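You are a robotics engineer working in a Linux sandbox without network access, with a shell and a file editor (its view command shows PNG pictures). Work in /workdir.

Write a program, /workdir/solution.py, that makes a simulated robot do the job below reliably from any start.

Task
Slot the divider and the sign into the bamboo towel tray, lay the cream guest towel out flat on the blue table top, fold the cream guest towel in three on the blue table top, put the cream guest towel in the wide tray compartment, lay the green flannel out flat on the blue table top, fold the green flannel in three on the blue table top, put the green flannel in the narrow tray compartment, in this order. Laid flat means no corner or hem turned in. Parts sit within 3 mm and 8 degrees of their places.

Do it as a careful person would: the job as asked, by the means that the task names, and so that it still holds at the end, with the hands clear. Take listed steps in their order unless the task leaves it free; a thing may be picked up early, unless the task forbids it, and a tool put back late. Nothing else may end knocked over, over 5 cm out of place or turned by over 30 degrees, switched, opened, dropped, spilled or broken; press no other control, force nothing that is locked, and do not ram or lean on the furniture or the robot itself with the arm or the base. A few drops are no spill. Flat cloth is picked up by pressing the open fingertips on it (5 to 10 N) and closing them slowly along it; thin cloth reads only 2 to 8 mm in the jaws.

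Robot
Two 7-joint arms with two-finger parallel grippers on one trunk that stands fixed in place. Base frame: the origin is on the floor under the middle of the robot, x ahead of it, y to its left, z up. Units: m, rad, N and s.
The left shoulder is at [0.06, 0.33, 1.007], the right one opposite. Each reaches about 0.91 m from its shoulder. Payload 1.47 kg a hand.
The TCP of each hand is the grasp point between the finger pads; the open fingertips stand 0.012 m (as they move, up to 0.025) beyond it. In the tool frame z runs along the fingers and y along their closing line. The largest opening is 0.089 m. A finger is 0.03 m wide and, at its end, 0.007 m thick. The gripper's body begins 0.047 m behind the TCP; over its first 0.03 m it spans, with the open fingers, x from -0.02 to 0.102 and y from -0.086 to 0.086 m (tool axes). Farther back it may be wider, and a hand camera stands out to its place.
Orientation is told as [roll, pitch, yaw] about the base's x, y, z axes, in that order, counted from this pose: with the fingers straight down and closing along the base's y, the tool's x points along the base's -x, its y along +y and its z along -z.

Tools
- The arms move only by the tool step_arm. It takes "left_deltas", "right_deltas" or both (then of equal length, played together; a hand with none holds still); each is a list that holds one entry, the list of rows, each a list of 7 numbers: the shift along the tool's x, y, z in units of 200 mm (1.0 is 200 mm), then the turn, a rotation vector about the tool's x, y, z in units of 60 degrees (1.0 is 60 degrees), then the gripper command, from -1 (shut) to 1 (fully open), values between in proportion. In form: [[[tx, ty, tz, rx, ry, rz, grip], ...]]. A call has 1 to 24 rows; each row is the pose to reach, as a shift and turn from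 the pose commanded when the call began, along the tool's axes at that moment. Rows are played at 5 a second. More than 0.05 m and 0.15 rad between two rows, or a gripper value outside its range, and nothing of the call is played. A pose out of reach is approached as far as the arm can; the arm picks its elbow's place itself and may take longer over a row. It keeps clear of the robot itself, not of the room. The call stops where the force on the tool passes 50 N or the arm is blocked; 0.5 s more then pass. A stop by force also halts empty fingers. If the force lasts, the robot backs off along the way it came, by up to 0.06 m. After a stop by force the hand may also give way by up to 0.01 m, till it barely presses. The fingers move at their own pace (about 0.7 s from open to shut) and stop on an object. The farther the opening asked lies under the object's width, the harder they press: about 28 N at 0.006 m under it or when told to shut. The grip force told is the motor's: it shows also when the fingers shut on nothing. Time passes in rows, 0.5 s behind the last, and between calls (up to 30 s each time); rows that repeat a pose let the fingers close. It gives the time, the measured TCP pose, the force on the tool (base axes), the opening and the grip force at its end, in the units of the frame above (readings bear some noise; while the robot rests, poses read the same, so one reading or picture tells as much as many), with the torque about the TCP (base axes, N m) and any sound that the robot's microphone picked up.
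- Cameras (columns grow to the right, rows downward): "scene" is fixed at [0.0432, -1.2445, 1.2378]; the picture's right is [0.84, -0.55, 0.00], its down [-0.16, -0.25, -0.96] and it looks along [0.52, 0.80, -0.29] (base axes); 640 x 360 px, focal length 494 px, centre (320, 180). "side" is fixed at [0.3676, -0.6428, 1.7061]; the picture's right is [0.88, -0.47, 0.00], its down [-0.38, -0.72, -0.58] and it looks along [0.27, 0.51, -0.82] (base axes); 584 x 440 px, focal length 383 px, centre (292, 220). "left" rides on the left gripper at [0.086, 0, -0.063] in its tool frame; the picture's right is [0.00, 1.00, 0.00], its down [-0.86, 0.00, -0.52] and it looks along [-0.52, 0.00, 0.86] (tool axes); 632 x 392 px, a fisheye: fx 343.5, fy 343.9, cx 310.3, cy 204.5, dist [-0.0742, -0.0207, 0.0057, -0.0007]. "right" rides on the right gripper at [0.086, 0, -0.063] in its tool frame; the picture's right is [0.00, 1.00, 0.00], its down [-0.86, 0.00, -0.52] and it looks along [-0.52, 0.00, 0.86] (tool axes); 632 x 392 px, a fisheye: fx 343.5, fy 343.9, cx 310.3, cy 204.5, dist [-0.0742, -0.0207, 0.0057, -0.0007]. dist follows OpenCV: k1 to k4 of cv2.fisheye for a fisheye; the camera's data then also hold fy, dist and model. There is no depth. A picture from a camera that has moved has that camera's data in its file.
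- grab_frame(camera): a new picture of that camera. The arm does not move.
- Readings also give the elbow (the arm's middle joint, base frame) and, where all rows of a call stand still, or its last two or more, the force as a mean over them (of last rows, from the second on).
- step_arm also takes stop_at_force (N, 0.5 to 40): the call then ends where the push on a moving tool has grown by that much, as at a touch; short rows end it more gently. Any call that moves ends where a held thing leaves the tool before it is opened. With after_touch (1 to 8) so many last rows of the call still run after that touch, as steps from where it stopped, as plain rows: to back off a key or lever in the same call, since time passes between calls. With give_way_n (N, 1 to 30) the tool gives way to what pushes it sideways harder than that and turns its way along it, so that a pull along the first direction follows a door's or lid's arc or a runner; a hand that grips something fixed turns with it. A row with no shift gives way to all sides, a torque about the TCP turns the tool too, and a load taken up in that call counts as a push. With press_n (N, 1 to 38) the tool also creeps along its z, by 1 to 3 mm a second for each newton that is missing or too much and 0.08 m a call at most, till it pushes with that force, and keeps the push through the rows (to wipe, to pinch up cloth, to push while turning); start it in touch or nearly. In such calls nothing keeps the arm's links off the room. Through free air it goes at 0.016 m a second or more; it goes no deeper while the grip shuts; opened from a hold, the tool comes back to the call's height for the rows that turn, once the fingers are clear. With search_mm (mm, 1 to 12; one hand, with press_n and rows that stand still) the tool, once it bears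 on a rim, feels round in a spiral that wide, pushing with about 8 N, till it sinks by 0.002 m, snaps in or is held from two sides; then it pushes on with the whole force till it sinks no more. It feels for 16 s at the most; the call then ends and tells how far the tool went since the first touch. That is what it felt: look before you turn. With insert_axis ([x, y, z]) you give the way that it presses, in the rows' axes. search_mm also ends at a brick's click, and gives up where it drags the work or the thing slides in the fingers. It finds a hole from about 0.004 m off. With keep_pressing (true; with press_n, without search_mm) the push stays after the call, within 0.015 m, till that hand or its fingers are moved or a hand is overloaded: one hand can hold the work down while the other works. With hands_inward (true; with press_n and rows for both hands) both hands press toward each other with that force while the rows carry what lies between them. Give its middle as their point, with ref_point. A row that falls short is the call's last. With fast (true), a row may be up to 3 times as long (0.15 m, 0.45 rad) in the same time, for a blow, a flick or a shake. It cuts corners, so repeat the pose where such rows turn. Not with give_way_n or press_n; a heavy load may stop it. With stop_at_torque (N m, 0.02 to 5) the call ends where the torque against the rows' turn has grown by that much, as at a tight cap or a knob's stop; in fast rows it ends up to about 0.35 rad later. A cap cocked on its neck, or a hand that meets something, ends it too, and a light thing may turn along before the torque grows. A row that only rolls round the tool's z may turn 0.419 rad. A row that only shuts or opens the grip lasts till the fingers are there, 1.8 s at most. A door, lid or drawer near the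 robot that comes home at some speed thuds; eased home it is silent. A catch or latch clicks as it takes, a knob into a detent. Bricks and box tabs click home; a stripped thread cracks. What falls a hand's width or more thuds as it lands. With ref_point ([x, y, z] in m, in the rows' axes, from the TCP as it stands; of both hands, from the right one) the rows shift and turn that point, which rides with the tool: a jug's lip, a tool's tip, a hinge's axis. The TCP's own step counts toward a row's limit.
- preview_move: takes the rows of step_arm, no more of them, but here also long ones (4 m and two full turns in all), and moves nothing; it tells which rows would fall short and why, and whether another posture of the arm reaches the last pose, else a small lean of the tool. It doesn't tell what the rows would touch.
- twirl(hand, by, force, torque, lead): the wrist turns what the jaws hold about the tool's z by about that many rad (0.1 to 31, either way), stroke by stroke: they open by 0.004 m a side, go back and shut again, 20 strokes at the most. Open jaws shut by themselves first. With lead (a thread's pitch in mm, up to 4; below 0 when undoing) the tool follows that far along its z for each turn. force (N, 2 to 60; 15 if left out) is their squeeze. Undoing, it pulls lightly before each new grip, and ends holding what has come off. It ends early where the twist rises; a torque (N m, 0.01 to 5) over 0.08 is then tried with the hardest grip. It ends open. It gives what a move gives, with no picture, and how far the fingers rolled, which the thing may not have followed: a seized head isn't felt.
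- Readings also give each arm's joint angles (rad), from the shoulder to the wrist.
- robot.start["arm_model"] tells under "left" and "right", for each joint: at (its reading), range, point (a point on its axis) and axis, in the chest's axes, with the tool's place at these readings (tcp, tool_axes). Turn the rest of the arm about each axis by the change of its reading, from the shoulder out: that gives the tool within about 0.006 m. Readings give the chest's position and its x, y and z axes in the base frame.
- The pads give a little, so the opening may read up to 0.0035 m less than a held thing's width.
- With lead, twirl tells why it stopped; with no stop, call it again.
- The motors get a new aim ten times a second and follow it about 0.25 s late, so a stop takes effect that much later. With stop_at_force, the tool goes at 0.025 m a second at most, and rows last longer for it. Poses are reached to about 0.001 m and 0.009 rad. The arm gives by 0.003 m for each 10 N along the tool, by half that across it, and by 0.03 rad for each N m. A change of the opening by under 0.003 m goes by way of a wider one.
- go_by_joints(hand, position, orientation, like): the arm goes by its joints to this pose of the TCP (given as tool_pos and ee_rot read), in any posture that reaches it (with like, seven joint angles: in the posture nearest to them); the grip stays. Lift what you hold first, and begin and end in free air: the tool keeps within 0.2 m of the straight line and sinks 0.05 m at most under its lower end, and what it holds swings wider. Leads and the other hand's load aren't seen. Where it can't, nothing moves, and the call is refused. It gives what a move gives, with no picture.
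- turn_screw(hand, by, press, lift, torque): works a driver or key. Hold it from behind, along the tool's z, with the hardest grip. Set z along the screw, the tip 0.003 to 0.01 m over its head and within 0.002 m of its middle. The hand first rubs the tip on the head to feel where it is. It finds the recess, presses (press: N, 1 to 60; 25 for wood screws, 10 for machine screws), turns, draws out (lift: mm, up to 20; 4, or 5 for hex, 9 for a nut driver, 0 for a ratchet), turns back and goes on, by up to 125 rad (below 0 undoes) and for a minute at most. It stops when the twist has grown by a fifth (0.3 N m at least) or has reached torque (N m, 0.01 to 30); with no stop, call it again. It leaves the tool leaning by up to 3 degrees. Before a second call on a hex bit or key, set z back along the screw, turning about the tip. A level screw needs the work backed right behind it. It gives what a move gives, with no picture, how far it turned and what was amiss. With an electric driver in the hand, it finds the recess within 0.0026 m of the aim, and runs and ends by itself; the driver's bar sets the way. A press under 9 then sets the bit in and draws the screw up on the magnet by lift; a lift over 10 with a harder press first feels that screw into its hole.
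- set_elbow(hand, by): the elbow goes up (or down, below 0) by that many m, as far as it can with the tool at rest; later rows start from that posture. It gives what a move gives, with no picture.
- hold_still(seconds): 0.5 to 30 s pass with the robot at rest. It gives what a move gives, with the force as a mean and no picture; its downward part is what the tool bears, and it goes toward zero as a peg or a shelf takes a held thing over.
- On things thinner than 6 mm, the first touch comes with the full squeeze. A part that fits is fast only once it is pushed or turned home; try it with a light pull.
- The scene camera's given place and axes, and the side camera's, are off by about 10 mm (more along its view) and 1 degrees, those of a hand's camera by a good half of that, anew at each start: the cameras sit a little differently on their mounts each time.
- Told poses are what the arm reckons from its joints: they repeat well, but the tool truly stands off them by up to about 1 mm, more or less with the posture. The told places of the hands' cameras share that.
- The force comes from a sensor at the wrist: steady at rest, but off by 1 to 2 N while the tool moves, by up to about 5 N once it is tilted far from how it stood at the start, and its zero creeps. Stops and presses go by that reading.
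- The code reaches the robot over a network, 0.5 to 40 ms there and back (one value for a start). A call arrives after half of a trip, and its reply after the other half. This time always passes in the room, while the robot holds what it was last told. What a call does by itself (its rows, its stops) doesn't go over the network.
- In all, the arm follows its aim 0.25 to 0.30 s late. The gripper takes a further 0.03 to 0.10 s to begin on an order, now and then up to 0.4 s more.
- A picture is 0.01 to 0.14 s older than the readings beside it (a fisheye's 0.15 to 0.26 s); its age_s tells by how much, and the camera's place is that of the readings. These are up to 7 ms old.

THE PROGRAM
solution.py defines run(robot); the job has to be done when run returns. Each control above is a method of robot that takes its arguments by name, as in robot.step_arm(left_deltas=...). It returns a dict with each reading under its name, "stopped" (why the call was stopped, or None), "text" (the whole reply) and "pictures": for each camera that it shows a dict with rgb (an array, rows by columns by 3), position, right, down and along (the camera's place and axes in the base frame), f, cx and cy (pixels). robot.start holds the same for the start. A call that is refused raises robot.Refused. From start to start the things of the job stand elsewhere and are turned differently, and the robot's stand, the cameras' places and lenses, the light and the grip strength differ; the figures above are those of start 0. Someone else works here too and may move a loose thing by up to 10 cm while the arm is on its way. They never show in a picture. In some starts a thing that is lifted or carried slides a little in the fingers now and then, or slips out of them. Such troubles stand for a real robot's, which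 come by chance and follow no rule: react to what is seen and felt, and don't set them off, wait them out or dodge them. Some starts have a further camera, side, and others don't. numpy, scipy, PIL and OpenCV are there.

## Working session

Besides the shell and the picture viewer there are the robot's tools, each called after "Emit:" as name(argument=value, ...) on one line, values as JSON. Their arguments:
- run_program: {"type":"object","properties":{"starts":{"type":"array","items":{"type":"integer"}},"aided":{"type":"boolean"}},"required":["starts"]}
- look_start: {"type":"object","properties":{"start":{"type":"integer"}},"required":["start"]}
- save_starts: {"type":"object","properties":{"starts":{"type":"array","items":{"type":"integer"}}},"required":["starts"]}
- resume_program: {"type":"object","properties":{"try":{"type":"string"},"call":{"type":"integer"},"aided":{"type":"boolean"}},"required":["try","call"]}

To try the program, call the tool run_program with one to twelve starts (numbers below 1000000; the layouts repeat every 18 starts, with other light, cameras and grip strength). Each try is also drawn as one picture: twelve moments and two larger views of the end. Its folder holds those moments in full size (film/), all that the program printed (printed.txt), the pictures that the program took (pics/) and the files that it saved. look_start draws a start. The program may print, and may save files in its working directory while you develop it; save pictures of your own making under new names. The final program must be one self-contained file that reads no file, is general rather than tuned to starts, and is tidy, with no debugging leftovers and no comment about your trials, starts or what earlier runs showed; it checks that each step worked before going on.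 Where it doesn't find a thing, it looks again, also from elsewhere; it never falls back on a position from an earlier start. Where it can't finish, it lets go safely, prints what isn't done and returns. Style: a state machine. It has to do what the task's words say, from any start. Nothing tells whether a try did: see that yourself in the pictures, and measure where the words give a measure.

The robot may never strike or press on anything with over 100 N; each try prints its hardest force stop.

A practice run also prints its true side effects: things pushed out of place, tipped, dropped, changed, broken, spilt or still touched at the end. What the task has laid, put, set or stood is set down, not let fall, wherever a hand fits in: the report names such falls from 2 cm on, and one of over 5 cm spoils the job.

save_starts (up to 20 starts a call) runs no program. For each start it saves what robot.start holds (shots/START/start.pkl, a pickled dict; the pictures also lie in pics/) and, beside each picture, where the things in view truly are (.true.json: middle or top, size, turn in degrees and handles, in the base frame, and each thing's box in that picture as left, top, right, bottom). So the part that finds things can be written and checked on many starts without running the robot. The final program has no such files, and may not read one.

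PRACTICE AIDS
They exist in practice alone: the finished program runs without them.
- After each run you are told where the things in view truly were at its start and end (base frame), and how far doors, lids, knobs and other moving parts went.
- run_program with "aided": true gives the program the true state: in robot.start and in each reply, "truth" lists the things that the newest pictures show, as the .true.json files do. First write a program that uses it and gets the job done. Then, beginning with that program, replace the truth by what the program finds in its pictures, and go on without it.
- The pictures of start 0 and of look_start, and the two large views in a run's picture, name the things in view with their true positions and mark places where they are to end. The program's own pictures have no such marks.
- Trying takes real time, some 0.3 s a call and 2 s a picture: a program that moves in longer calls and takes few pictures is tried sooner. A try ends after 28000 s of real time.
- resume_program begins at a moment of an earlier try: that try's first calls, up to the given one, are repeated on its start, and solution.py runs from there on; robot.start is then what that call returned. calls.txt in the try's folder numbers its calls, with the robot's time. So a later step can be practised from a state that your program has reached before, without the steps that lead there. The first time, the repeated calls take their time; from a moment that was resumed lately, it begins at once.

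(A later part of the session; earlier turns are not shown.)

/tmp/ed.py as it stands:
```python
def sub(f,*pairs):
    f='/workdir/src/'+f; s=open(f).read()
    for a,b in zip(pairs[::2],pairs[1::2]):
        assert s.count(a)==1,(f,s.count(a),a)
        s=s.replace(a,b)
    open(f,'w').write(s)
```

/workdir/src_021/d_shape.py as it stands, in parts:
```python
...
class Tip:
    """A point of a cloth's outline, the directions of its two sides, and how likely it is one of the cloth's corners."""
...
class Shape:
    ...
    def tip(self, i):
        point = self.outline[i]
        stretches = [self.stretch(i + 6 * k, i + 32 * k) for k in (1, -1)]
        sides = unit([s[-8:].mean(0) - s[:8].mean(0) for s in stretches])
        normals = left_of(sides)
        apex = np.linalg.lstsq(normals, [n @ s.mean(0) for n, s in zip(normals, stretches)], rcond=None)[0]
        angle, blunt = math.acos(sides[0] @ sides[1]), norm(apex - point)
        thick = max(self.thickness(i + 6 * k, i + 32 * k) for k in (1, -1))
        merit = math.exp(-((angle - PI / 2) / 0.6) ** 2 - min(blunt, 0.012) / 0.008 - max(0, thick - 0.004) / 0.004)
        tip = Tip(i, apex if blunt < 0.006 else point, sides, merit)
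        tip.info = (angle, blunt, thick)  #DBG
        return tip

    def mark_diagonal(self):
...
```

```bash
cd /workdir && cat src/f_parts.py
```

```text
# ---------------------------------------------------------------- the divider and the sign

class Fitter:
    """Finds a part, stands it up if it has fallen, and slots it into the tray."""

    def __init__(self, scene, part, pictures):
        self.scene, self.body, self.part = scene, scene.body, part
        self.spot = scene.table.spot_part(part, pictures, {})
        self.place = None       # where it rests, or where it is to go back to
        self.hold = {}          # by hand: the hand's pose in the part's frame
        self.balked = False     # whether the fingers found no room round it

    def locate(self):
        """Finds the part. Tells whether it sits in its seat."""
        scene, part = self.scene, self.part
        for variant in (0, 1, 0, 1):
            if self.spot is None:
                self.spot = scene.table.spot_part(part, scene.look_all_over(variant), scene.others(part))
            if self.spot is None:
                self.spot = moved(scene.tray, part.seat)[:2]
            pictures = scene.look_around(self.spot, height=0.36 + 0.06 * variant)
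            log("truth", truth(self.part.name))  #DBG
            if scene.over_tray(self.spot, 0.03):
                scene.find_tray(pictures)
                if self.is_in_place(pictures):
                    return True
            self.spot = scene.table.spot_part(part, pictures, scene.others(part), self.spot)
            if self.spot is not None:
                floor = TABLE_Z + TRAY_FLOOR * scene.over_tray(self.spot, -0.01)
                self.place = fit_part(part, pictures, self.spot, floor, scene.others(part))
                if self.place is not None:
                    return False
        raise Setback(f"the {part.name} is not in sight")

    def is_in_place(self, pictures):
        """Whether the pictures show it in its seat. Less is asked of a part seen there before, as cloth may hide its edges."""
        seat = self.scene.tray @ frame(self.part.seat)
        rays = part_rays(self.part, pictures, seat, 0.03, self.scene.others(self.part))
        _, agreement = fit_outline(self.part.boxes, seat, rays, vec(0.001, 0.001, 0.001, 0.005, 0.005, 0.005), (0.003, 0.001))
        log("seat", len(rays), agreement)  #DBG
        return agreement > (0.35 if self.part in self.scene.fitted else 0.5) and agreement * len(rays) > 1000 * self.part.length

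    def is_upright(self):
        return self.place[2, 2] > 0.95

    def grasp(self, hand, grip):
        """The hand's pose for a grip of the part as it rests: from above, with the wrist in the middle of its range."""
        poses = [hand_pose(hand, self.place @ turn @ grip.matrix, grip.opening) for turn in self.part.turns]
        return wrist_free(hand, min(poses, key=lambda pose: 5 * pose.pointing[2] + abs(pose.yaw - mid_yaw(hand, pose.p))))

    def picking_hand(self):
        seating = self.scene.hand_at_tray()
        strain = {hand: extra_lean(hand, self.grasp(hand, self.part.grips[0])) for hand in HANDS}
        return seating if strain[seating] < self.part.length - 0.04 else min(HANDS, key=strain.get)

    def pick(self, hand, grip):
        """Takes the part after a last look from close by, since it may have been moved."""
        body, part = self.body, self.part
        grasp = self.grasp(hand, grip)
        hover = leaning(hand, grasp).back(0.07 + 0.4 * (part.length - 0.08))
        body.hurry({hand: hover, OTHER[hand]: aside(OTHER[hand], grasp.p[1])}, hold=3)
        rays = part_rays(part, [self.scene.look(hand)], self.place, 0.03, self.scene.others(part))
        seen, agreement = fit_outline(part.boxes, self.place, rays, vec(0.003, 0.003, 0.001, 0, 0, 0.03), (0.003, 0.001))
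        log("hover", hand, len(rays), agreement, (seen - self.place)[:3, 3], heading((inv(self.place) @ seen)[:2, 0]), grasp.yaw, leaning(hand, grasp).lean)  #DBG
        shift = norm((seen - self.place)[:3, 3])
        at_tray = self.scene.over_tray(self.spot, 0.05)
        if agreement < (0.35 if at_tray else 0.55) or shift > 0.012:
            raise Setback(f"the {part.name} is no longer where it was")
        if shift > 0.005:
            self.place = seen
        square = self.grasp(hand, grip)
        square = square.but(z=max(square.p[2], TABLE_Z + 0.027), yaw=nearest(square.yaw, grasp.yaw))
        grasp = leaning(hand, square)
        body.go(hand, grasp.back(0.06 if at_tray else 0.03))
        if body.go(hand, grasp, step=0.005, stop_at_force=6):
            self.balked = at_tray
            raise Setback(f"the fingers met something on their way to the {part.name}")
        pointing = grasp.pointing @ square.matrix[:3, :3]
        jaws = square.matrix @ frame(spin=(0, math.atan2(pointing[0], pointing[2]), 0))
        self.place = min((self.place @ turn for turn in part.turns), key=lambda place: norm(place @ grip.matrix - jaws))
        self.close(hand, inv(self.place) @ jaws)

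    def close(self, hand, hold):
        self.body.grip([hand], 0)
        st(self.body, "closed", [hand])  #DBG
        widths = np.ptp(self.part.boxes[..., abs(hold[:3, 1]).argmax()], axis=1)
        if abs(widths - self.body.opening(hand)).min() > 0.005:
            self.release(hand)
            raise Setback(f"the {self.part.name} is not properly in the jaws")
        self.hold[hand] = hold

    def release(self, hand):
        self.hold.pop(hand, None)
        self.body.grip([hand], min(MAX_OPENING, self.body.opening(hand) + 0.022))
        self.body.go(hand, self.body.aim[hand].back(0.08))

    def holding_at(self, hand, place):
        return hand_pose(hand, place @ self.hold[hand], 0)

    def carry(self, hand, place):
        """Lifts the part, turns it where it is clear of the leaflet, and brings it over the place."""
        start, end = self.body.aim[hand], self.holding_at(hand, place)
        z = max(start.p[2], TABLE_Z + 0.135)
        x = min(start.p[0], self.scene.leaflet_front(start.p[1]) - self.part.length / 2 - 0.03)
        turning = start.but(z=z, shift=(x - start.p[0], 0, 0))
        self.spot = None
        self.body.go(hand, start.but(z=z), turning, turning.but(yaw=end.yaw, lean=end.lean), end.but(z=z), end, hold=2)
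        self.spot = place[:2, 3]

    def set_down(self, hand):
        self.carry(hand, frame((0, 0, 0.02)) @ self.place)
        self.body.go(hand, *(self.holding_at(hand, frame((0, 0, z)) @ self.place) for z in (0.018, -0.008)), step=0.002, stop_at_force=4)
        self.release(hand)

    def put_back(self):
        for hand in list(self.hold):
            try:
                if self.body.holds(hand):
                    self.set_down(hand)
            finally:
                self.hold.pop(hand, None)

    def free_place(self, hand):
        """A bare place where this hand can stand the part for the hand that seats it."""
        scene, cells = self.scene, self.scene.table.cells
        bare = shown(scene.look_all_over(), "table", at_height(cells, TABLE_Z))[0] > 0.2
        own = moved(inv(self.place), at_height(cells, moved(self.place, self.part.middle)[2])) - self.part.middle
        bare |= (abs(own) < np.ptp(self.part.corners, axis=0) / 2 + 0.025).all(-1) & ~scene.over_tray(cells, 0)
        room = ndimage.minimum_filter1d(ndimage.distance_transform_edt(np.pad(bare, 1))[1:-1, 1:-1] * Table.CELL,
                                        int(np.ptp(self.part.corners[:, 0]) / Table.CELL), axis=0)
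        reach = np.maximum(*(norm(cells - SHOULDER[h][:2], axis=-1) for h in (hand, scene.hand_at_tray())))
        score = 8 * np.minimum(room, 0.07 + self.part.corners[:, 1].max()) - np.maximum(reach, 0.64) - 0.1 * norm(cells - (0.55, 0), axis=-1)
        return on_table(*cells.reshape(-1, 2)[score.argmax()], 0)

    def bring(self):
        """Stands the part where the hand that seats it can take it well."""
        hand = self.picking_hand()
        place = self.free_place(hand)
        self.pick(hand, self.part.grips[0])
        self.place = place
        self.set_down(hand)

    def grip_from_above(self):
        """The hand and the grip that come to the part most nearly from above."""
        def strain(choice):
            pose = self.grasp(*choice)
            return norm(pose.lean) + 2 * extra_lean(choice[0], pose) + 0.1 * norm(pose.p - SHOULDER[choice[0]])

        return min(((hand, Pose(grip.p * (1, side, 1), side * grip.yaw, grip.lean * (1, side), grip.opening))
                    for hand, side in SIDE.items() for grip in self.part.grips), key=strain)

    def is_hemmed_in(self):
        return self.balked or norm(self.grasp(*self.grip_from_above()).lean) > 0.8

    def nudge(self):
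        """Draws the part away from the tray's walls under the fingertips."""
        body, middle = self.body, moved(self.place, self.part.middle)
        hand = min(HANDS, key=lambda h: norm(middle - SHOULDER[h]))
        shift = max((0.035 * along(angle) for angle in np.arange(16) * PI / 8), key=lambda s: self.scene.to_wood(middle[:2] + s).min())
        touch = Pose(middle + (0, 0, 0.02), mid_yaw(hand, middle), opening=0.004)
        self.balked = False
        body.hurry({hand: touch.but(z=TABLE_Z + 0.14), OTHER[hand]: aside(OTHER[hand], middle[1])}, hold=1)
        body.go(hand, touch, step=0.004, stop_at_force=3)
        st(body, "nudge", [hand])  #DBG
        body.play({hand: [body.aim[hand].but(shift=(*(s * shift), 0)) for s in np.linspace(0, 1, 10)]}, press_n=4)
        st(body, "nudged", [hand])  #DBG
        body.go(hand, body.aim[hand].back(0.08))

    def stand_up(self):
        """Stands the fallen part on the table."""
        hand, grip = self.grip_from_above()
        lies_flat = norm(grip.lean) > 1
        place = self.free_place(OTHER[hand] if lies_flat else hand)
        self.pick(hand, grip)
        if lies_flat:
            hand = self.hand_over(hand, place)
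        self.place = place
        self.set_down(hand)

    def hand_over(self, giver, place):
        """Offers the part to the other hand, which can stand it at the place. Gives that hand."""
        body, grip, taker, side = self.body, self.part.offer, OTHER[giver], SIDE[giver]
        pointing = self.hold[giver][:3, 2]
        y, z = side * unit(grip.pointing - pointing), -unit(grip.pointing + pointing)
        offered = frame((self.scene.table.low[0] / 2 + 0.38, 0, TABLE_Z + 0.14))
        offered[:3, :3] = np.cross(y, z), y, z
        self.spot = None
        lifted = body.aim[giver].but(z=TABLE_Z + 0.2)
        body.go(giver, lifted)
        drawn_in = wrist_free(giver, Pose((offered[0, 3], side * 0.1, lifted.p[2]), lifted.yaw, opening=0))
        offer, take = self.holding_at(giver, offered), hand_pose(taker, offered @ grip.matrix, grip.opening)
        body.move({giver: drawn_in, taker: aside(taker, 0)}, {giver: offer, taker: aside(taker, 0)},
                  {giver: offer, taker: take.back(0.16)}, {giver: offer, taker: take.back(0.05)}, hold=1)
        st(body, "offered"); log(body.last["left_joint angles"], body.last["right_joint angles"]); snap(body)  #DBG
        if body.go(taker, take, step=0.005, stop_at_force=6):
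            raise Setback(f"the fingers met the {self.part.name} too early")
        self.close(taker, grip.matrix)
        snap(body)  #DBG
        self.place = place
        self.release(giver)
        body.go(giver, body.aim[giver].back(0.06), aside(giver, place[1, 3]))
        return taker

    def slot_in(self):
        hand = self.scene.hand_at_tray()
        self.pick(hand, self.part.grips[0])
        for _ in range(2):
            self.carry(hand, self.scene.tray @ self.over_seat(*self.part.hover))
            tray = self.line_up(hand)
            if (self.enter_slots if self.part is DIVIDER else self.enter_socket)(hand, tray):
                return self.release(hand)
        raise Setback(f"the {self.part.name} did not go into its seat")

    def over_seat(self, x, y, z):
        return frame(vec(*self.part.seat[:2], TRAY_RIM) + (x, y, z))

    def line_up(self, hand):
        """Looks at the held part and its seat together. Gives the tray's place as that picture shows it."""
        body, part, tray = self.body, self.part, self.scene.tray
        for _ in range(3):
            picture, tool = self.scene.look(hand), body.aim[hand].matrix
            before, tray = tray, self.scene.tray_in(picture)
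            guess = tool @ inv(self.hold[hand])
            rays = part_rays(part, [picture], guess, 0.015, self.scene.others(part))
            held, agreement = fit_outline(part.boxes, guess, rays, vec(0.004, 0.003, 0.005, 0.003, 0.03, 0.003), (0.004, 0.001, 0.0002))
            if tray is None or agreement < 0.5 or not body.holds(hand):
                raise Setback(f"the {part.name} and its seat are not both in sight")
            self.hold[hand] = inv(held) @ tool
            self.scene.tray = on_table(*tray[:2, 3], heading(tray[:2, 0]))
            log("line", (inv(guess) @ held)[:3, 3], cv2.Rodrigues((inv(guess) @ held)[:3, :3])[0].ravel(), agreement, "seen", moved(held, part.middle), "tray z", tray[2, 3], truth(part.name))  #DBG
            if norm((tray - before)[:2, 3]) < 0.015:
                break
            body.go(hand, self.holding_at(hand, tray @ self.over_seat(*part.hover)), step=0.02, hold=2)
        return tray

    def push_home(self, hand, at_mouth):
        """Pushes the part straight down from the mouth of its seat. Tells whether it went in."""
        depth = TRAY_RIM - TRAY_FLOOR
        self.body.go(hand, at_mouth.but(shift=(0, 0, -depth - 0.012)), step=0.003, stop_at_force=7)
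        st(self.body, "home %.4f" % (self.body.aim[hand].p[2] - at_mouth.p[2] + depth), [hand])  #DBG
        return at_mouth.p[2] - self.body.aim[hand].p[2] > 0.6 * depth

    def enter_slots(self, hand, tray):
        """Weaves the divider's near end into its slot, draws it against the wall and weaves the far end in after it."""
        body, part = self.body, self.part
        share = np.linspace(0, 1, 25)[1:]
        weaving = list(zip(share, 0.004 * np.sin(10 * PI * share)))

        def pose(x, y, z, pitch=-0.08, yaw=0.0):
            return self.holding_at(hand, tray @ self.over_seat(x, y, z) @ frame(spin=(0, pitch, yaw), about=(-part.length / 2, 0, 0)))

        body.go(hand, pose(0.004, 0, 0.008), step=0.02, spin=0.1)
        if body.play({hand: [pose(0.004, w, 0.006 - 0.018 * s) for s, w in weaving]}, stop_at_force=5):
            return False
        body.go(hand, pose(-0.003, 0, -0.012), step=0.002)
        body.play({hand: [pose(-0.003 - 0.002 * s, 0, -0.012, 0.08 * (s - 1), 1.2 * w / part.length) for s, w in weaving]})
        return self.push_home(hand, pose(-0.005, 0, 0, 0))

    def enter_socket(self, hand, tray):
        """Tries the sign's foot lightly at points round the socket's middle, until it sinks in."""
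        body = self.body

        def pose(xy, z):
            return self.holding_at(hand, tray @ self.over_seat(*xy, z))

        clear = 0.008
        for k in range(24):
            xy = 0.0006 * math.sqrt(k) * along(2.4 * k)
            body.go(hand, body.aim[hand].but(z=pose(xy, clear).p[2]), pose(xy, clear), step=0.01)
            body.go(hand, pose(xy, clear - 0.02), step=0.0012, stop_at_force=3.5)
            reached = body.aim[hand].p[2] - pose(xy, 0).p[2]
            st(body, "peck %d %.4f %s" % (k, reached, _r((body.measured(hand, 0).matrix @ inv(self.hold[hand]) - tray @ self.over_seat(0, 0, 0))[:2, 3])), [hand])  #DBG
            if reached < clear - 0.017:
                return self.push_home(hand, pose(xy, 0))
            clear = reached + 0.004
        return False
```

```bash
cd /workdir && cat src/g_cloth.py
```

```text
# ---------------------------------------------------------------- the cloths

PINCH_Z = TABLE_Z + 0.029      # the TCP's height when the fingers press on one layer


@dataclass
class Pinch:
    """The open hand's pose, the side whose finger stays still, and the way that the hem runs to the other hand."""
    pose: Pose
    inward: np.ndarray
    hem: np.ndarray = None

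    def closing(self, pose, share):
        return pose.but(opening=self.pose.opening * (1 - share), shift=(*(self.inward * share * self.pose.opening / 2), 0))


class Pair:
    """Both hands' pinches of a cloth, and how they turn to hold it square before the robot."""

    def __init__(self, *pinches):
        self.pinches = dict(zip(HANDS, pinches))
        self.shut = {hand: pinch.closing(pinch.pose, 1) for hand, pinch in self.pinches.items()}
        left, right = (self.shut[hand].p[:2] for hand in HANDS)
        self.middle, self.span = at_height((left + right) / 2, TABLE_Z + 0.12), norm(left - right) - 0.01
        self.slew = wrap(PI / 2 - heading(left - right))
        self.twist = {hand: self.slew + wrap(heading(SIDE[hand] * (right - left)) - heading(pinch.hem))
                      for hand, pinch in self.pinches.items()}

    def poses(self, middle, span, turned=1.0):
        half = span / 2 * vec(*along(PI / 2 - (1 - turned) * self.slew), 0)
        return {hand: wrist_free(hand, Pose(middle + SIDE[hand] * half, pose.yaw + turned * self.twist[hand], opening=0))
                for hand, pose in self.shut.items()}

    def rising(self, top):
        return [self.poses(self.middle + s * (top - self.middle), self.span, s) for s in np.linspace(0, 1, 6)]

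    def ease(self, top, last):
        """From 0 to 1: how well the hands can lift the cloth to the top and lay it down to the last place."""
        opened_up = {hand: pinch.pose for hand, pinch in self.pinches.items()}
        if any(clearance(poses) < 0.02 for poses in (opened_up, self.shut, *self.rising(top))):
            return 0
        laid = self.poses(last, self.span)
        return math.exp(-sum(2 * norm(pinch.pose.lean) + 2 * abs(pinch.pose.yaw + self.twist[hand] - laid[hand].yaw)
                             + abs(pinch.hem @ pinch.inward) for hand, pinch in self.pinches.items()))


class Folder:
    """Finds a cloth, lays it out, folds it and puts it into its compartment."""

    def __init__(self, scene, cloth, pictures):
        self.scene, self.body, self.cloth = scene, scene.body, cloth
        self.shape = find_cloth(cloth, scene.table, pictures)
        self.spot = self.shape and self.shape.centre
        self.diagonal = math.hypot(cloth.length, cloth.width)
        self.luck = np.random.default_rng(0)
        self.misses = []        # where pinches have missed since the cloth was last lifted

    def locate(self):
        scene = self.scene
        for variant in (0, 1, 0, 1):
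            close = self.spot is not None
            pictures = scene.look_around(self.spot, height=0.42) if close else scene.look_all_over(variant)
            self.shape = find_cloth(self.cloth, scene.table, pictures)
            was, self.spot = self.spot, self.shape and self.shape.centre
            if self.shape and close and norm(self.spot - was) < 0.15:
                for tip in self.shape.tips:
                    tip.merit *= 0.15 ** sum(norm(tip.point - xy) < 0.05 for xy in self.misses)
                show(self)  #DBG
                return pictures
        raise Setback(f"the {self.cloth.name} is not in sight")

    def plan_pinch(self, hand, xy, yaw, opening, inward=(0, 0), travel=0.0):
        """A pinch, or None. It leans as its reach needs, also after a travel inward, but so that both fingertips touch."""
        if xy[0] < self.scene.table.low[0] + 0.012 or norm(xy - SHOULDER[hand][:2]) < 0.24:
            return None
        upright = Pose((*xy, PINCH_Z), yaw, opening=opening)
        away = unit(xy - SHOULDER[hand][:2])
        pad = along(yaw) * np.sign(along(yaw) @ away)
        for lean in np.arange(0, 0.56, 0.05):
            pose = upright.but(lean=min(lean, 0.1) * away + max(0, lean - 0.1) * pad)
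            ends = pose, pose.but(shift=(*(vec(*inward) * (travel + opening / 2)), 0.02))
            if all(overreach(hand, end) <= 0 and not self.scene.near_leaflet(end) for end in ends):
                return Pinch(pose, vec(*inward))
        return None

    def tip_pinches(self, hand, tip, toward):
        """The ways to pinch a tip, first those over the side that runs toward a point."""
        sides = sorted(tip.sides, key=lambda side: -side @ (toward - tip.point))
        for side, other in (sides, sides[::-1]):
            inward = left_of(side) * np.sign(left_of(side) @ other)
            slant = np.clip((side @ other) / (inward @ other), -0.5, 1.2)
            xy = tip.point + 0.019 * inward + 0.02 * (1 + slant) * side
            middle = mid_yaw(hand, xy)
            for turn in sorted((wrap(heading(way * side) - middle) for way in (1, -1)), key=abs):
                free = abs(turn) < 2.6 and not self.scene.over_tray(xy, 0.03)
                if free and (pinch := self.plan_pinch(hand, xy, middle + turn, 0.038, inward)):
                    yield Pinch(pinch.pose, inward, sides[0])

    def middle_pinch(self, hands=HANDS):
        """A wide pinch well inside the cloth, and its hand. Near a wall of the tray, the jaws close along that wall."""
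        outline = self.shape.outline[::5].astype(np.float32)
        points = grid(outline.min(0), outline.max(0), 0.01).reshape(-1, 2)
        depth = np.array([cv2.pointPolygonTest(outline, tuple(p), True) for p in points])
        room = np.minimum(depth, self.scene.to_wood(points).max(-1) - 0.04)
        points, room = points[room > 0.005], room[room > 0.005]
        for xy in points[np.argsort(self.luck.normal(-room, 0.003))]:
            hand, to_wood = min(hands, key=lambda h: norm(xy - SHOULDER[h][:2])), self.scene.to_wood(xy)
            yaw = heading(xy - SHOULDER[hand][:2]) + SIDE[hand] * PI
            if to_wood.min() < 0.05:
                yaw = heading(self.scene.tray[:2, 0]) + SIDE[hand] * (PI / 2, PI)[to_wood.argmax()]
            if pinch := self.plan_pinch(hand, xy, yaw, 0.055):
                return hand, pinch
        raise Setback(f"the {self.cloth.name} is out of reach")

    def approach(self, pinches, height):
        waiting = {OTHER[hand]: aside(OTHER[hand], pinch.pose.p[1]) for hand, pinch in pinches.items()}
        self.body.hurry({**waiting, **{hand: pinch.pose.but(z=TABLE_Z + 0.16) for hand, pinch in pinches.items()}},
                        {**waiting, **{hand: pinch.pose.back(height) for hand, pinch in pinches.items()}})

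    def pinch(self, pinches, height, force=7):
        """Feels down to the cloth from a height, presses the fingertips on it and closes them."""
        body = self.body
        show(self, {h: p.pose for h, p in pinches.items()})  #DBG
        self.approach(pinches, height)
        body.play({hand: [body.aim[hand]] * int(height / 0.003 + 3) for hand in pinches}, press_n=force)
        shares = np.r_[0, 0, np.linspace(0, 1, 7), 1]
        body.play({hand: [pinch.closing(body.aim[hand], s) for s in shares] for hand, pinch in pinches.items()}, press_n=force)
        st(body, "pinch", pinches); log("joints", *[body.last[h + "_joint angles"] for h in HANDS])  #DBG
        missed = [pinch.pose.p[:2] for hand, pinch in pinches.items() if not body.holds(hand)]
        self.misses = self.misses + missed if missed else []
        if missed:
            raise Setback(f"a pinch missed the {self.cloth.name}")

    def release(self, hands, opening, away):
        body = self.body
        body.grip(hands, opening)
        body.move(*({hand: body.aim[hand].but(shift=(*away, z)) for hand in hands} for z in (0.035, 0.1)))

    def move_aside(self):
        """Slides the heap to the table's end, to make room."""
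        body, table = self.body, self.scene.table
        hand, pinch = self.middle_pinch(["left"])
        self.pinch({hand: pinch}, 0.06)
        start = body.aim[hand]
        shift = vec(table.low[0] + 0.17 - self.spot[0], table.high[1] - 0.025 - self.shape.outline[:, 1].max())
        self.spot = self.spot + shift
        body.go(hand, *(start.but(shift=(*(s * shift), z)) for s, z in ((0, 0.04), (1, 0.04), (1, 0.01))))
        self.release([hand], 0.07, (0, 0))

    def drag_out(self):
        """Lifts the cloth by one point until it hangs free, and draws it out along the table."""
        body, scene, shape = self.body, self.scene, self.shape
        choices = [(tip.merit * norm(tip.point - shape.centre) ** 3 * self.luck.lognormal(0.3 * SIDE[hand] - 2 * norm(pinch.pose.lean), 0.3),
                    hand, pinch) for tip in shape.tips for hand in HANDS for pinch in self.tip_pinches(hand, tip, shape.centre)]
        hand, pinch = max(choices, key=lambda choice: choice[0])[1:] if choices else self.middle_pinch()
        self.pinch({hand: pinch}, 0.04 if choices else 0.065)
        start, hang = body.aim[hand], self.diagonal - 0.025
        x, last = scene.table.low[0] + 0.21, scene.centred(hang) - hang / 2 + 0.04
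        first = min(last + hang + 0.1, scene.room()[1], SHOULDER[hand][1] + 0.62)
        way = [start.but(z=TABLE_Z + 0.2), start.but(z=TABLE_Z + hang + 0.06, shift=(x - start.p[0], 0, 0))]
        way += [Pose((x, first + s * (last - first), PINCH_Z + 0.01 + hang * (1 - drop)), start.yaw, opening=0)
                for s, drop in ((0, 0), (0.35, 0.17), (0.65, 0.5), (1, 1))]
        self.spot = vec(x, last + hang / 2)
        waiting = aside(OTHER[hand], min(last, start.p[1]) if hand == "left" else max(first, start.p[1]))
        body.move(*({hand: wrist_free(hand, pose), OTHER[hand]: waiting} for pose in way))
        st(body, "dragged", [hand])  #DBG
        self.release([hand], 0.035, (0, -0.01))

    def promise(self, a, b):
        """How likely it is that two tips are the ends of a hem, best of a long one."""
        cloth, distance = self.cloth, norm(a.point - b.point)
        if distance > cloth.length + 0.025:
            fit = 0.05
        elif distance > cloth.length - 0.06 and self.shape.straight_between(a, b):
            fit = 3
        else:
            fit = min(1, distance / cloth.width)
        return a.merit * b.merit * fit * (8 if a.on_diagonal != b.on_diagonal else 1)

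    def spreading_places(self, span):
        """Where the middle between the hands is to be: for drawing the cloth taut, and at last on the table."""
        cloth, near = self.cloth, self.scene.table.low[0]
        return (vec(near + 0.24, self.scene.centred(cloth.length + 0.02), PINCH_Z + min(cloth.length, self.diagonal - 0.5 * span) + 0.03),
                vec(max(near + 0.075, 0.31), self.scene.centred(span + 0.05), PINCH_Z + 0.009))

    def best_pair(self):
        """The most promising way to take the cloth by two tips: its score and the Pair, if there is one."""
        ranked = [(self.promise(a, b) * self.luck.lognormal(0, 0.3), a, b) for a, b in itertools.permutations(self.shape.tips, 2)
                  if norm(a.point - b.point) > 0.17 and unit(a.point - b.point)[1] > -0.15]
        best = (0, None)
        for promise, a, b in sorted(ranked, key=lambda choice: -choice[0]):
            if promise > best[0]:
                for pinches in itertools.product(self.tip_pinches("left", a, b.point), self.tip_pinches("right", b, a.point)):
                    pair = Pair(*pinches)
                    best = max(best, (promise * pair.ease(*self.spreading_places(pair.span)), pair), key=lambda choice: choice[0])
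        log("pair", best[0])  #DBG
        return best

    def spread(self, pair):
        """Lifts the cloth by two tips, draws it taut between them, and lays it down toward the robot."""
        body, cloth = self.body, self.cloth
        self.pinch(pair.pinches, 0.025)
        top = self.spreading_places(pair.span)[0]
        self.spot = top[:2] - (0.04, 0)
        body.move(*pair.rising(top), hold=4)
        span = self.draw_taut(pair, top)
        hang = cloth.width if span > 0.75 * cloth.length else cloth.length
        last = self.spreading_places(span)[1]
        first = vec(self.scene.leaflet_front(last[1] + vec(-span, span) / 2) - 0.045, last[1], PINCH_Z + hang - 0.01)
        body.move(pair.poses(first + (0, 0, 0.01), span), pair.poses(first, span), step=0.03, hold=3)
        # Where the table is not deep enough, the spare length goes into a pleat rather than into a turned hem.
        roomy = first[0] - last[0] > hang + 0.01
        way = ((0.35, 0.17), (0.6, 0.44), (0.85, 0.78), (1, 1)) if roomy else ((0.33, 0.17), (0.42, 0.35), (0.42, 0.85), (1, 1))
        body.move(*(pair.poses(first + (last - first) * (s, 0, drop), span) for s, drop in way), step=0.038)
        st(body, "laid")  #DBG
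        self.release(HANDS, 0.03, (-0.02, 0))

    def draw_taut(self, pair, middle):
        """Parts the hands in small steps until the cloth pulls. Gives the span at which it is just straight."""
        def pull():
            return -sum(SIDE[hand] * self.body.last[hand + "_mean force"][1] for hand in HANDS) / 2

        slack, span = pull(), pair.span
        F = []  #DBG
        while span < self.diagonal - 0.05:
            span += 0.018
            self.body.move(pair.poses(middle, span), hold=2)
            F.append(round(pull() - slack, 2))  #DBG
            if not all(self.body.holds(hand) for hand in HANDS):
                raise Setback(f"the {self.cloth.name} slipped from a hand")
            if pull() - slack > 0.6:
                break
        log("taut", pair.span, span, F)  #DBG
        return span - min(0.014, 0.004 + 0.004 * (pull() - slack))

    def folds_shown(self):
        """How many folds the cloth shows if it lies as a neat rectangle, else None."""
        cloth, shape = self.cloth, self.shape
        if shape.cover > 0.8:
            return 0 if shape.is_rectangle(cloth.width, cloth.length, 0.016, 0.011) and shape.cover > 0.965 else None
        folds = 1 if shape.cover > 0.52 else 2
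        return folds if shape.is_rectangle(cloth.width, cloth.length * (3 - folds) / 3, 0.022, 0.022) else None

    def is_nearly_flat(self):
        return self.shape.cover > 0.915 and self.shape.is_rectangle(self.cloth.width, self.cloth.length, 0.06, 0.06)

    def fold(self, side, folds_before):
        """Lays a third of the cloth over, by the two corners on its left (side 1) or right (-1)."""
        body, cloth = self.body, self.cloth
        own = "left" if side > 0 else "right"
        near, far = self.shape.quadrangle()[:, (side + 1) // 2]
        hem = unit(far - near)
        inward = -side * left_of(hem)
        travel = cloth.length * 2 / 3 - 0.091 + 0.013 * folds_before
        pinches = {hand: self.plan_pinch(hand, corner + 0.02 * inward, nearest(heading(hem), SIDE[hand] * PI), 0.036, inward, travel)
                   for hand, corner in ((own, far - 0.022 * hem), (OTHER[own], near + 0.022 * hem))}
        if not all(pinches.values()):
            return self.slide(-side)
        self.pinch(pinches, 0.008)
        rise = 0.014 + 0.007 * folds_before
        body.play({hand: [pose.but(shift=(*(inward * travel * (1 - math.cos(a)) / 2), 0.39 * travel * math.sin(a) + rise * a / PI))
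                          for a in np.linspace(0, PI, 15)[1:]] for hand, pose in body.aim.items()})
        st(body, "over")  #DBG
        self.release(HANDS, 0.03, 0.02 * inward)

    def slide(self, side, distance=0.2):
        """Draws the cloth to its left (side 1) or right (-1) under the fingertips, as far as there is room."""
        body, corners = self.body, self.shape.quadrangle()
        edge = corners[:, (side + 1) // 2].mean(0)
        distance = min(distance, side * (self.scene.room()[(side + 1) // 2] - edge[1]))
        hand = "left" if side > 0 else "right"
        touch = self.plan_pinch(hand, edge - (0, side * 0.03), SIDE[hand] * PI / 2, 0.07)
        if touch is None or distance < 0.02:
            raise Setback(f"there is no way to slide the {self.cloth.name}")
        self.approach({hand: touch}, 0.015)
        way = np.r_[np.zeros(7), np.linspace(0, side * distance, 14)]
        body.play({hand: [body.aim[hand].but(shift=(0, y, 0)) for y in way]}, press_n=5)
        self.spot = self.spot + (0, side * distance)
        body.go(hand, body.aim[hand].but(shift=(0, 0, 0.1)))

    def near_end(self):
        """Where the folded cloth is taken, and the way from there to its far end."""
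        near, far = self.shape.quadrangle().mean(1)
        return near + 0.03 * unit(far - near), unit(far - near)

    def stow(self):
        """Lifts the folded cloth by its near end, stands its far end in the compartment and lays it down."""
        body, scene = self.body, self.scene
        hand = scene.hand_at_tray()
        xy, ahead = self.near_end()
        pinch = self.plan_pinch(hand, xy, heading(ahead) + SIDE[hand] * PI / 2, 0.06, ahead)
        if pinch is None:
            return self.slide(SIDE[hand])
        self.pinch({hand: pinch}, 0.06 if scene.over_tray(xy, 0.03) else 0.025, force=9)
        self.spot = None
        up = [body.aim[hand].but(shift=(self.cloth.width - 0.055) * vec(*(ahead * (1 - math.cos(a))), math.sin(a)))
              for a in np.linspace(0, 0.46 * PI, 13)[1:]]
        body.go(hand, *up, up[-1].but(shift=(0, 0, 0.08)))
        offset, play = 0, np.ptp(self.cloth.bay) / 2 - self.cloth.length / 6
        for attempts_left in (3, 2, 1, 0):
            above, *down, end = self.way_in(hand, offset)
            body.go(hand, above, step=0.025, hold=4)
            tray = scene.tray_in(scene.look(hand))
            peek(self, hand, "above")  #DBG
            if attempts_left and tray is not None and norm((tray - scene.tray)[:2, 3]) > 0.01:
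                scene.tray = on_table(*tray[:2, 3], heading(tray[:2, 0]))
                continue
            body.go(hand, *down, step=0.022)
            miss = self.off_middle(scene.look(hand))
            log("miss", miss); peek(self, hand, "half")  #DBG
            if abs(miss) < 0.7 * play or not attempts_left:
                break
            offset = np.clip(offset - miss, -0.04, 0.04)
            body.go(hand, *down[-2::-1], above)
        body.go(hand, end, step=0.03)
        st(body, "laid in", [hand])  #DBG
        self.spot = moved(scene.tray, (0, np.mean(self.cloth.bay), 0))[:2]
        body.go(hand, *(end.but(opening=0.05 * s, shift=-0.015 * s * scene.tray[:3, 0]) for s in (0.25, 0.5, 0.75, 1)))
        body.go(hand, body.aim[hand].but(shift=(0, 0, 0.1)))

    def way_in(self, hand, offset):
        """The hand's poses: over the compartment, on the way down till the cloth is half laid, and at the end."""
        far, hang = self.cloth.width / 2, self.cloth.width - 0.05
        way = ((far - 0.05, offset, hang + 0.065), (far - 0.04, offset, hang + 0.015), (far - 0.02, offset, hang - 0.01),
               (far - 0.55 * hang, 0.6 * offset, 0.52 * hang), (far - hang + 0.007, 0.3 * offset, 0))
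        points = moved(self.scene.tray, np.add(way, (0, np.mean(self.cloth.bay), PINCH_Z - TABLE_Z + TRAY_FLOOR + 0.014)))
        return [Pose(point, heading(self.scene.tray[:2, 0]) + SIDE[hand] * PI / 2, opening=0) for point in points]

    def off_middle(self, picture):
        """How far the far end of the half-laid cloth lies to the left of its compartment's middle."""
        cells = grid((0.085, -0.12), (0.14, 0.121), 0.002)
        points = moved(self.scene.tray, at_height(cells + (0, np.mean(self.cloth.bay)), 0.025))
        share = shown([picture], self.cloth.colour, points)[0]
        return (share * cells[..., 1]).sum() / (share.sum() + 1)

    def is_in_place(self, pictures):
        cloth, tray = self.cloth, self.scene.tray
        inside = grid((-TRAY_HALF_INSIDE, cloth.bay[0]), (TRAY_HALF_INSIDE, cloth.bay[1]), 0.004)
        covered = (shown(pictures, cloth.colour, moved(tray, at_height(inside, 0.02)))[0] > 0.4).sum() * 0.004 ** 2
        around = grid((-0.3, -0.3), (0.3, 0.3), 0.004)
        beyond = (abs(around - (0, np.mean(cloth.bay))) > (TRAY_HALF_INSIDE + 0.005, np.ptp(cloth.bay) / 2 + 0.005)).any(-1)
        at_rim = opened(shown(pictures, cloth.colour, moved(tray, at_height(around, TRAY_RIM)))[0] > 0.7, 1)
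        spilt = ndimage.binary_propagation(at_rim & ~beyond, mask=at_rim)[beyond].sum() * 0.004 ** 2
        log("stowed", covered / (cloth.length * cloth.width / 3), spilt)  #DBG
        return covered > 0.8 * cloth.length * cloth.width / 3 and spilt < 0.0004
```

```bash
cd /workdir && cat src/h_job.py
```

```text
# ---------------------------------------------------------------- the job

class State(enum.Enum):
    SURVEY = enum.auto()
    INSPECT_PART = enum.auto()
    NUDGE = enum.auto()
    STAND_UP = enum.auto()
    BRING = enum.auto()
    SLOT_IN = enum.auto()
    MAKE_ROOM = enum.auto()
    INSPECT_CLOTH = enum.auto()
    DRAG_OUT = enum.auto()
    SPREAD = enum.auto()
    SMOOTH = enum.auto()
    FOLD = enum.auto()
    STOW = enum.auto()
    CHECK_ALL = enum.auto()
    RECOVER = enum.auto()
    DONE = enum.auto()


class Job:
    """Each state is a method that gives the next. Every action is followed by an inspection of what it did."""
    TRIES = {State.SURVEY: 3, State.INSPECT_PART: 18, State.MAKE_ROOM: 6, State.INSPECT_CLOTH: 45, State.RECOVER: 25}

    def __init__(self, robot):
        self.robot, self.body = robot, Body(robot)
        self.scene = Scene(self.body)
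        self.todo = [DIVIDER, SIGN, TOWEL, FLANNEL]
        self.handlers = {}
        self.tries = Counter()
        self.folds = None       # None until the cloth has been seen lying flat
        self.spreads = None     # counted from the last drag
        self.slides = []        # the sides to which it has not been slid since it was spread
        self.fold_side = self.pair = None

    @property
    def handler(self):
        return self.handlers[self.todo[0]]

    def run(self):
        state = State.SURVEY
        state = getattr(self, "first", state)  #DBG
        while state is not State.DONE:
            step = (state, *self.todo[:1])
            self.tries[step] += 1
            if self.tries[step] > self.TRIES.get(state, math.inf):
                break
            log("STATE", state.name, self.todo and self.todo[0].name, "t=%.1f" % self.body.last["time"]); keep(self)  #DBG
            if self.body.last["time"] > LIMIT or state.name == UNTIL: break  #DBG
            try:
                state = getattr(self, state.name.lower())()
            except (Setback, self.robot.Refused) as trouble:
                log("SETBACK", str(trouble))  #DBG
                print(f"{state.name}: {trouble}")
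                state = State.RECOVER
        self.finish()

    def inspection(self):
        if not self.handlers:
            return State.SURVEY
        if not self.todo:
            return State.CHECK_ALL
        if self.todo == [TOWEL, FLANNEL] and not self.scene.waiting:
            return State.MAKE_ROOM
        return State.INSPECT_PART if isinstance(self.todo[0], Part) else State.INSPECT_CLOTH

    def survey(self):
        self.body.take_posture()
        pictures = self.scene.survey()
        self.handlers = {thing: (Fitter if isinstance(thing, Part) else Folder)(self.scene, thing, pictures) for thing in self.todo}
        return self.inspection()

    def inspect_part(self):
        fitter = self.handler
        if fitter.locate():
            self.scene.fitted.append(self.todo.pop(0))
            return self.inspection()
        if fitter.is_hemmed_in():
            return State.NUDGE
        if not fitter.is_upright():
            return State.STAND_UP
        return State.SLOT_IN if fitter.picking_hand() == self.scene.hand_at_tray() else State.BRING

    def nudge(self):
        self.handler.nudge()
        return State.INSPECT_PART

    def stand_up(self):
        self.handler.stand_up()
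        return State.INSPECT_PART

    def bring(self):
        self.handler.bring()
        return State.INSPECT_PART

    def slot_in(self):
        self.handler.slot_in()
        return State.INSPECT_PART

    def make_room(self):
        waiting = self.handlers[FLANNEL]
        waiting.locate()
        ys = self.scene.table.high[1] - waiting.shape.outline[:, 1]
        if ys.max() > 0.28 and ys.min() > 0.08 and self.tries[State.MAKE_ROOM, TOWEL] < 4:
            waiting.move_aside()
        else:
            self.scene.waiting = waiting.shape
        return self.inspection()

    def inspect_cloth(self):
        folder = self.handler
        pictures = folder.locate()
        if self.folds == 2 and self.scene.over_tray(folder.spot, 0):
            self.scene.find_tray(pictures)
            if folder.is_in_place(pictures):
                self.todo.pop(0)
                self.folds = self.spreads = self.scene.waiting = None
                return self.inspection()
            if self.scene.to_wood(folder.near_end()[0]).min() < 0.036:
                self.folds = None
        folds = folder.folds_shown()
        if folds == 0:
            self.fold_side = -1 if folder.spot[1] >= 0 else 1
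        self.folds = folds if folds == 0 or (self.folds is not None and folds in (self.folds, self.folds + 1)) else None
        if self.folds is not None:
            return State.STOW if self.folds == 2 else State.FOLD
        if self.slides and folder.is_nearly_flat():
            return State.SMOOTH
        score, self.pair = folder.best_pair()
        heap = self.spreads is None and folder.shape.cover < 0.4 and score < 0.15
        stuck = (self.spreads or 0) >= 3 and folder.shape.cover < 0.62
        return State.DRAG_OUT if self.pair is None or heap or stuck else State.SPREAD

    def drag_out(self):
        self.spreads = 0
        self.handler.drag_out()
        return State.INSPECT_CLOTH

    def spread(self):
        self.spreads = (self.spreads or 0) + 1
        self.slides = [1, -1] if sum(self.scene.room()) > 0 else [-1, 1]
        self.handler.spread(self.pair)
        return State.INSPECT_CLOTH

    def smooth(self):
        """A slide rolls out a corner or hem that is turned under on the trailing side."""
        self.handler.slide(self.slides.pop(0), 0.1)
        return State.INSPECT_CLOTH

    def fold(self):
        self.handler.fold(self.fold_side * (-1) ** self.folds, self.folds)
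        return State.INSPECT_CLOTH

    def stow(self):
        self.handler.stow()
        return State.INSPECT_CLOTH

    def check_all(self):
        pictures = self.scene.look_around(self.scene.tray[:2, 3])
        self.scene.find_tray(pictures)
        self.todo = [thing for thing, handler in self.handlers.items() if not handler.is_in_place(pictures)]
        return State.INSPECT_CLOTH if self.todo and isinstance(self.todo[0], Cloth) else State.DONE

    def recover(self):
        if self.inspection() is State.INSPECT_PART:
            self.handler.put_back()
        with suppress(ShortFall):
            self.body.let_go()
        self.body.unwind(always=True)
        return self.inspection()

    def finish(self):
        try:
            self.body.let_go()
        except (Setback, self.robot.Refused) as trouble:
            print("While letting go:", trouble)
        if self.todo:
            print("Not done:", ", ".join(f"the {thing.name} is not in its place in the tray" for thing in self.todo))


def run(robot):
    Job(robot).run()
```

```bash
cd /workdir && python3 - <<'E'
import sys; sys.path.insert(0,'t')
from ed import sub
sub('src/d_shape.py', '''        tip = Tip(i, apex if blunt < 0.006 else point, sides, merit)
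        tip.info = (angle, blunt, thick)  #DBG
        return tip
''', '''        return Tip(i, apex if blunt < 0.006 else point, sides, merit)
''')
E
grep -n "\.info" -r src t x | head; ./mk.sh
```

```text
src/d_shape.py:60:        tip.info = (angle, blunt, thick)  #DBG
t/tips.py:30:            rows.append(dict(run=name,n=n+1,col=o['name'],d0=d[0],d1=d[1],angle=t.info[0],blunt=t.info[1],th=th,shade=shade,rim=rim,bend=bend,tex=np.median(G) if G else .1,prot=norm(t.point-s.centre)/r.max(),cover=s.cover,merit=t.merit,open=o['truth']['lies_open']))
t/v5.py:8:    for k in s.tips: print(k.point.round(3),round(k.merit,2),np.round(k.info,4))
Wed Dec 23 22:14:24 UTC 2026Traceback (most recent call last):
  File "<stdin>", line 3, in <module>
  File "/workdir/t/ed.py", line 2, in sub
    f='/workdir/src/'+f; s=open(f).read()
                           ~~~~^^^
FileNotFoundError: [Errno 2] No such file or directory: '/workdir/src/src/d_shape.py'
```

```bash
cd /workdir && python3 - <<'E'
import sys; sys.path.insert(0,'t')
from ed import sub
sub('d_shape.py', '''        tip = Tip(i, apex if blunt < 0.006 else point, sides, merit)
        tip.info = (angle, blunt, thick)  #DBG
        return tip
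''', '''        return Tip(i, apex if blunt < 0.006 else point, sides, merit)
''')
E
grep -n "\.info" -r src | head; ./mk.sh; cp -r src src_022
```

```text
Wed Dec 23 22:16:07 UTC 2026
```

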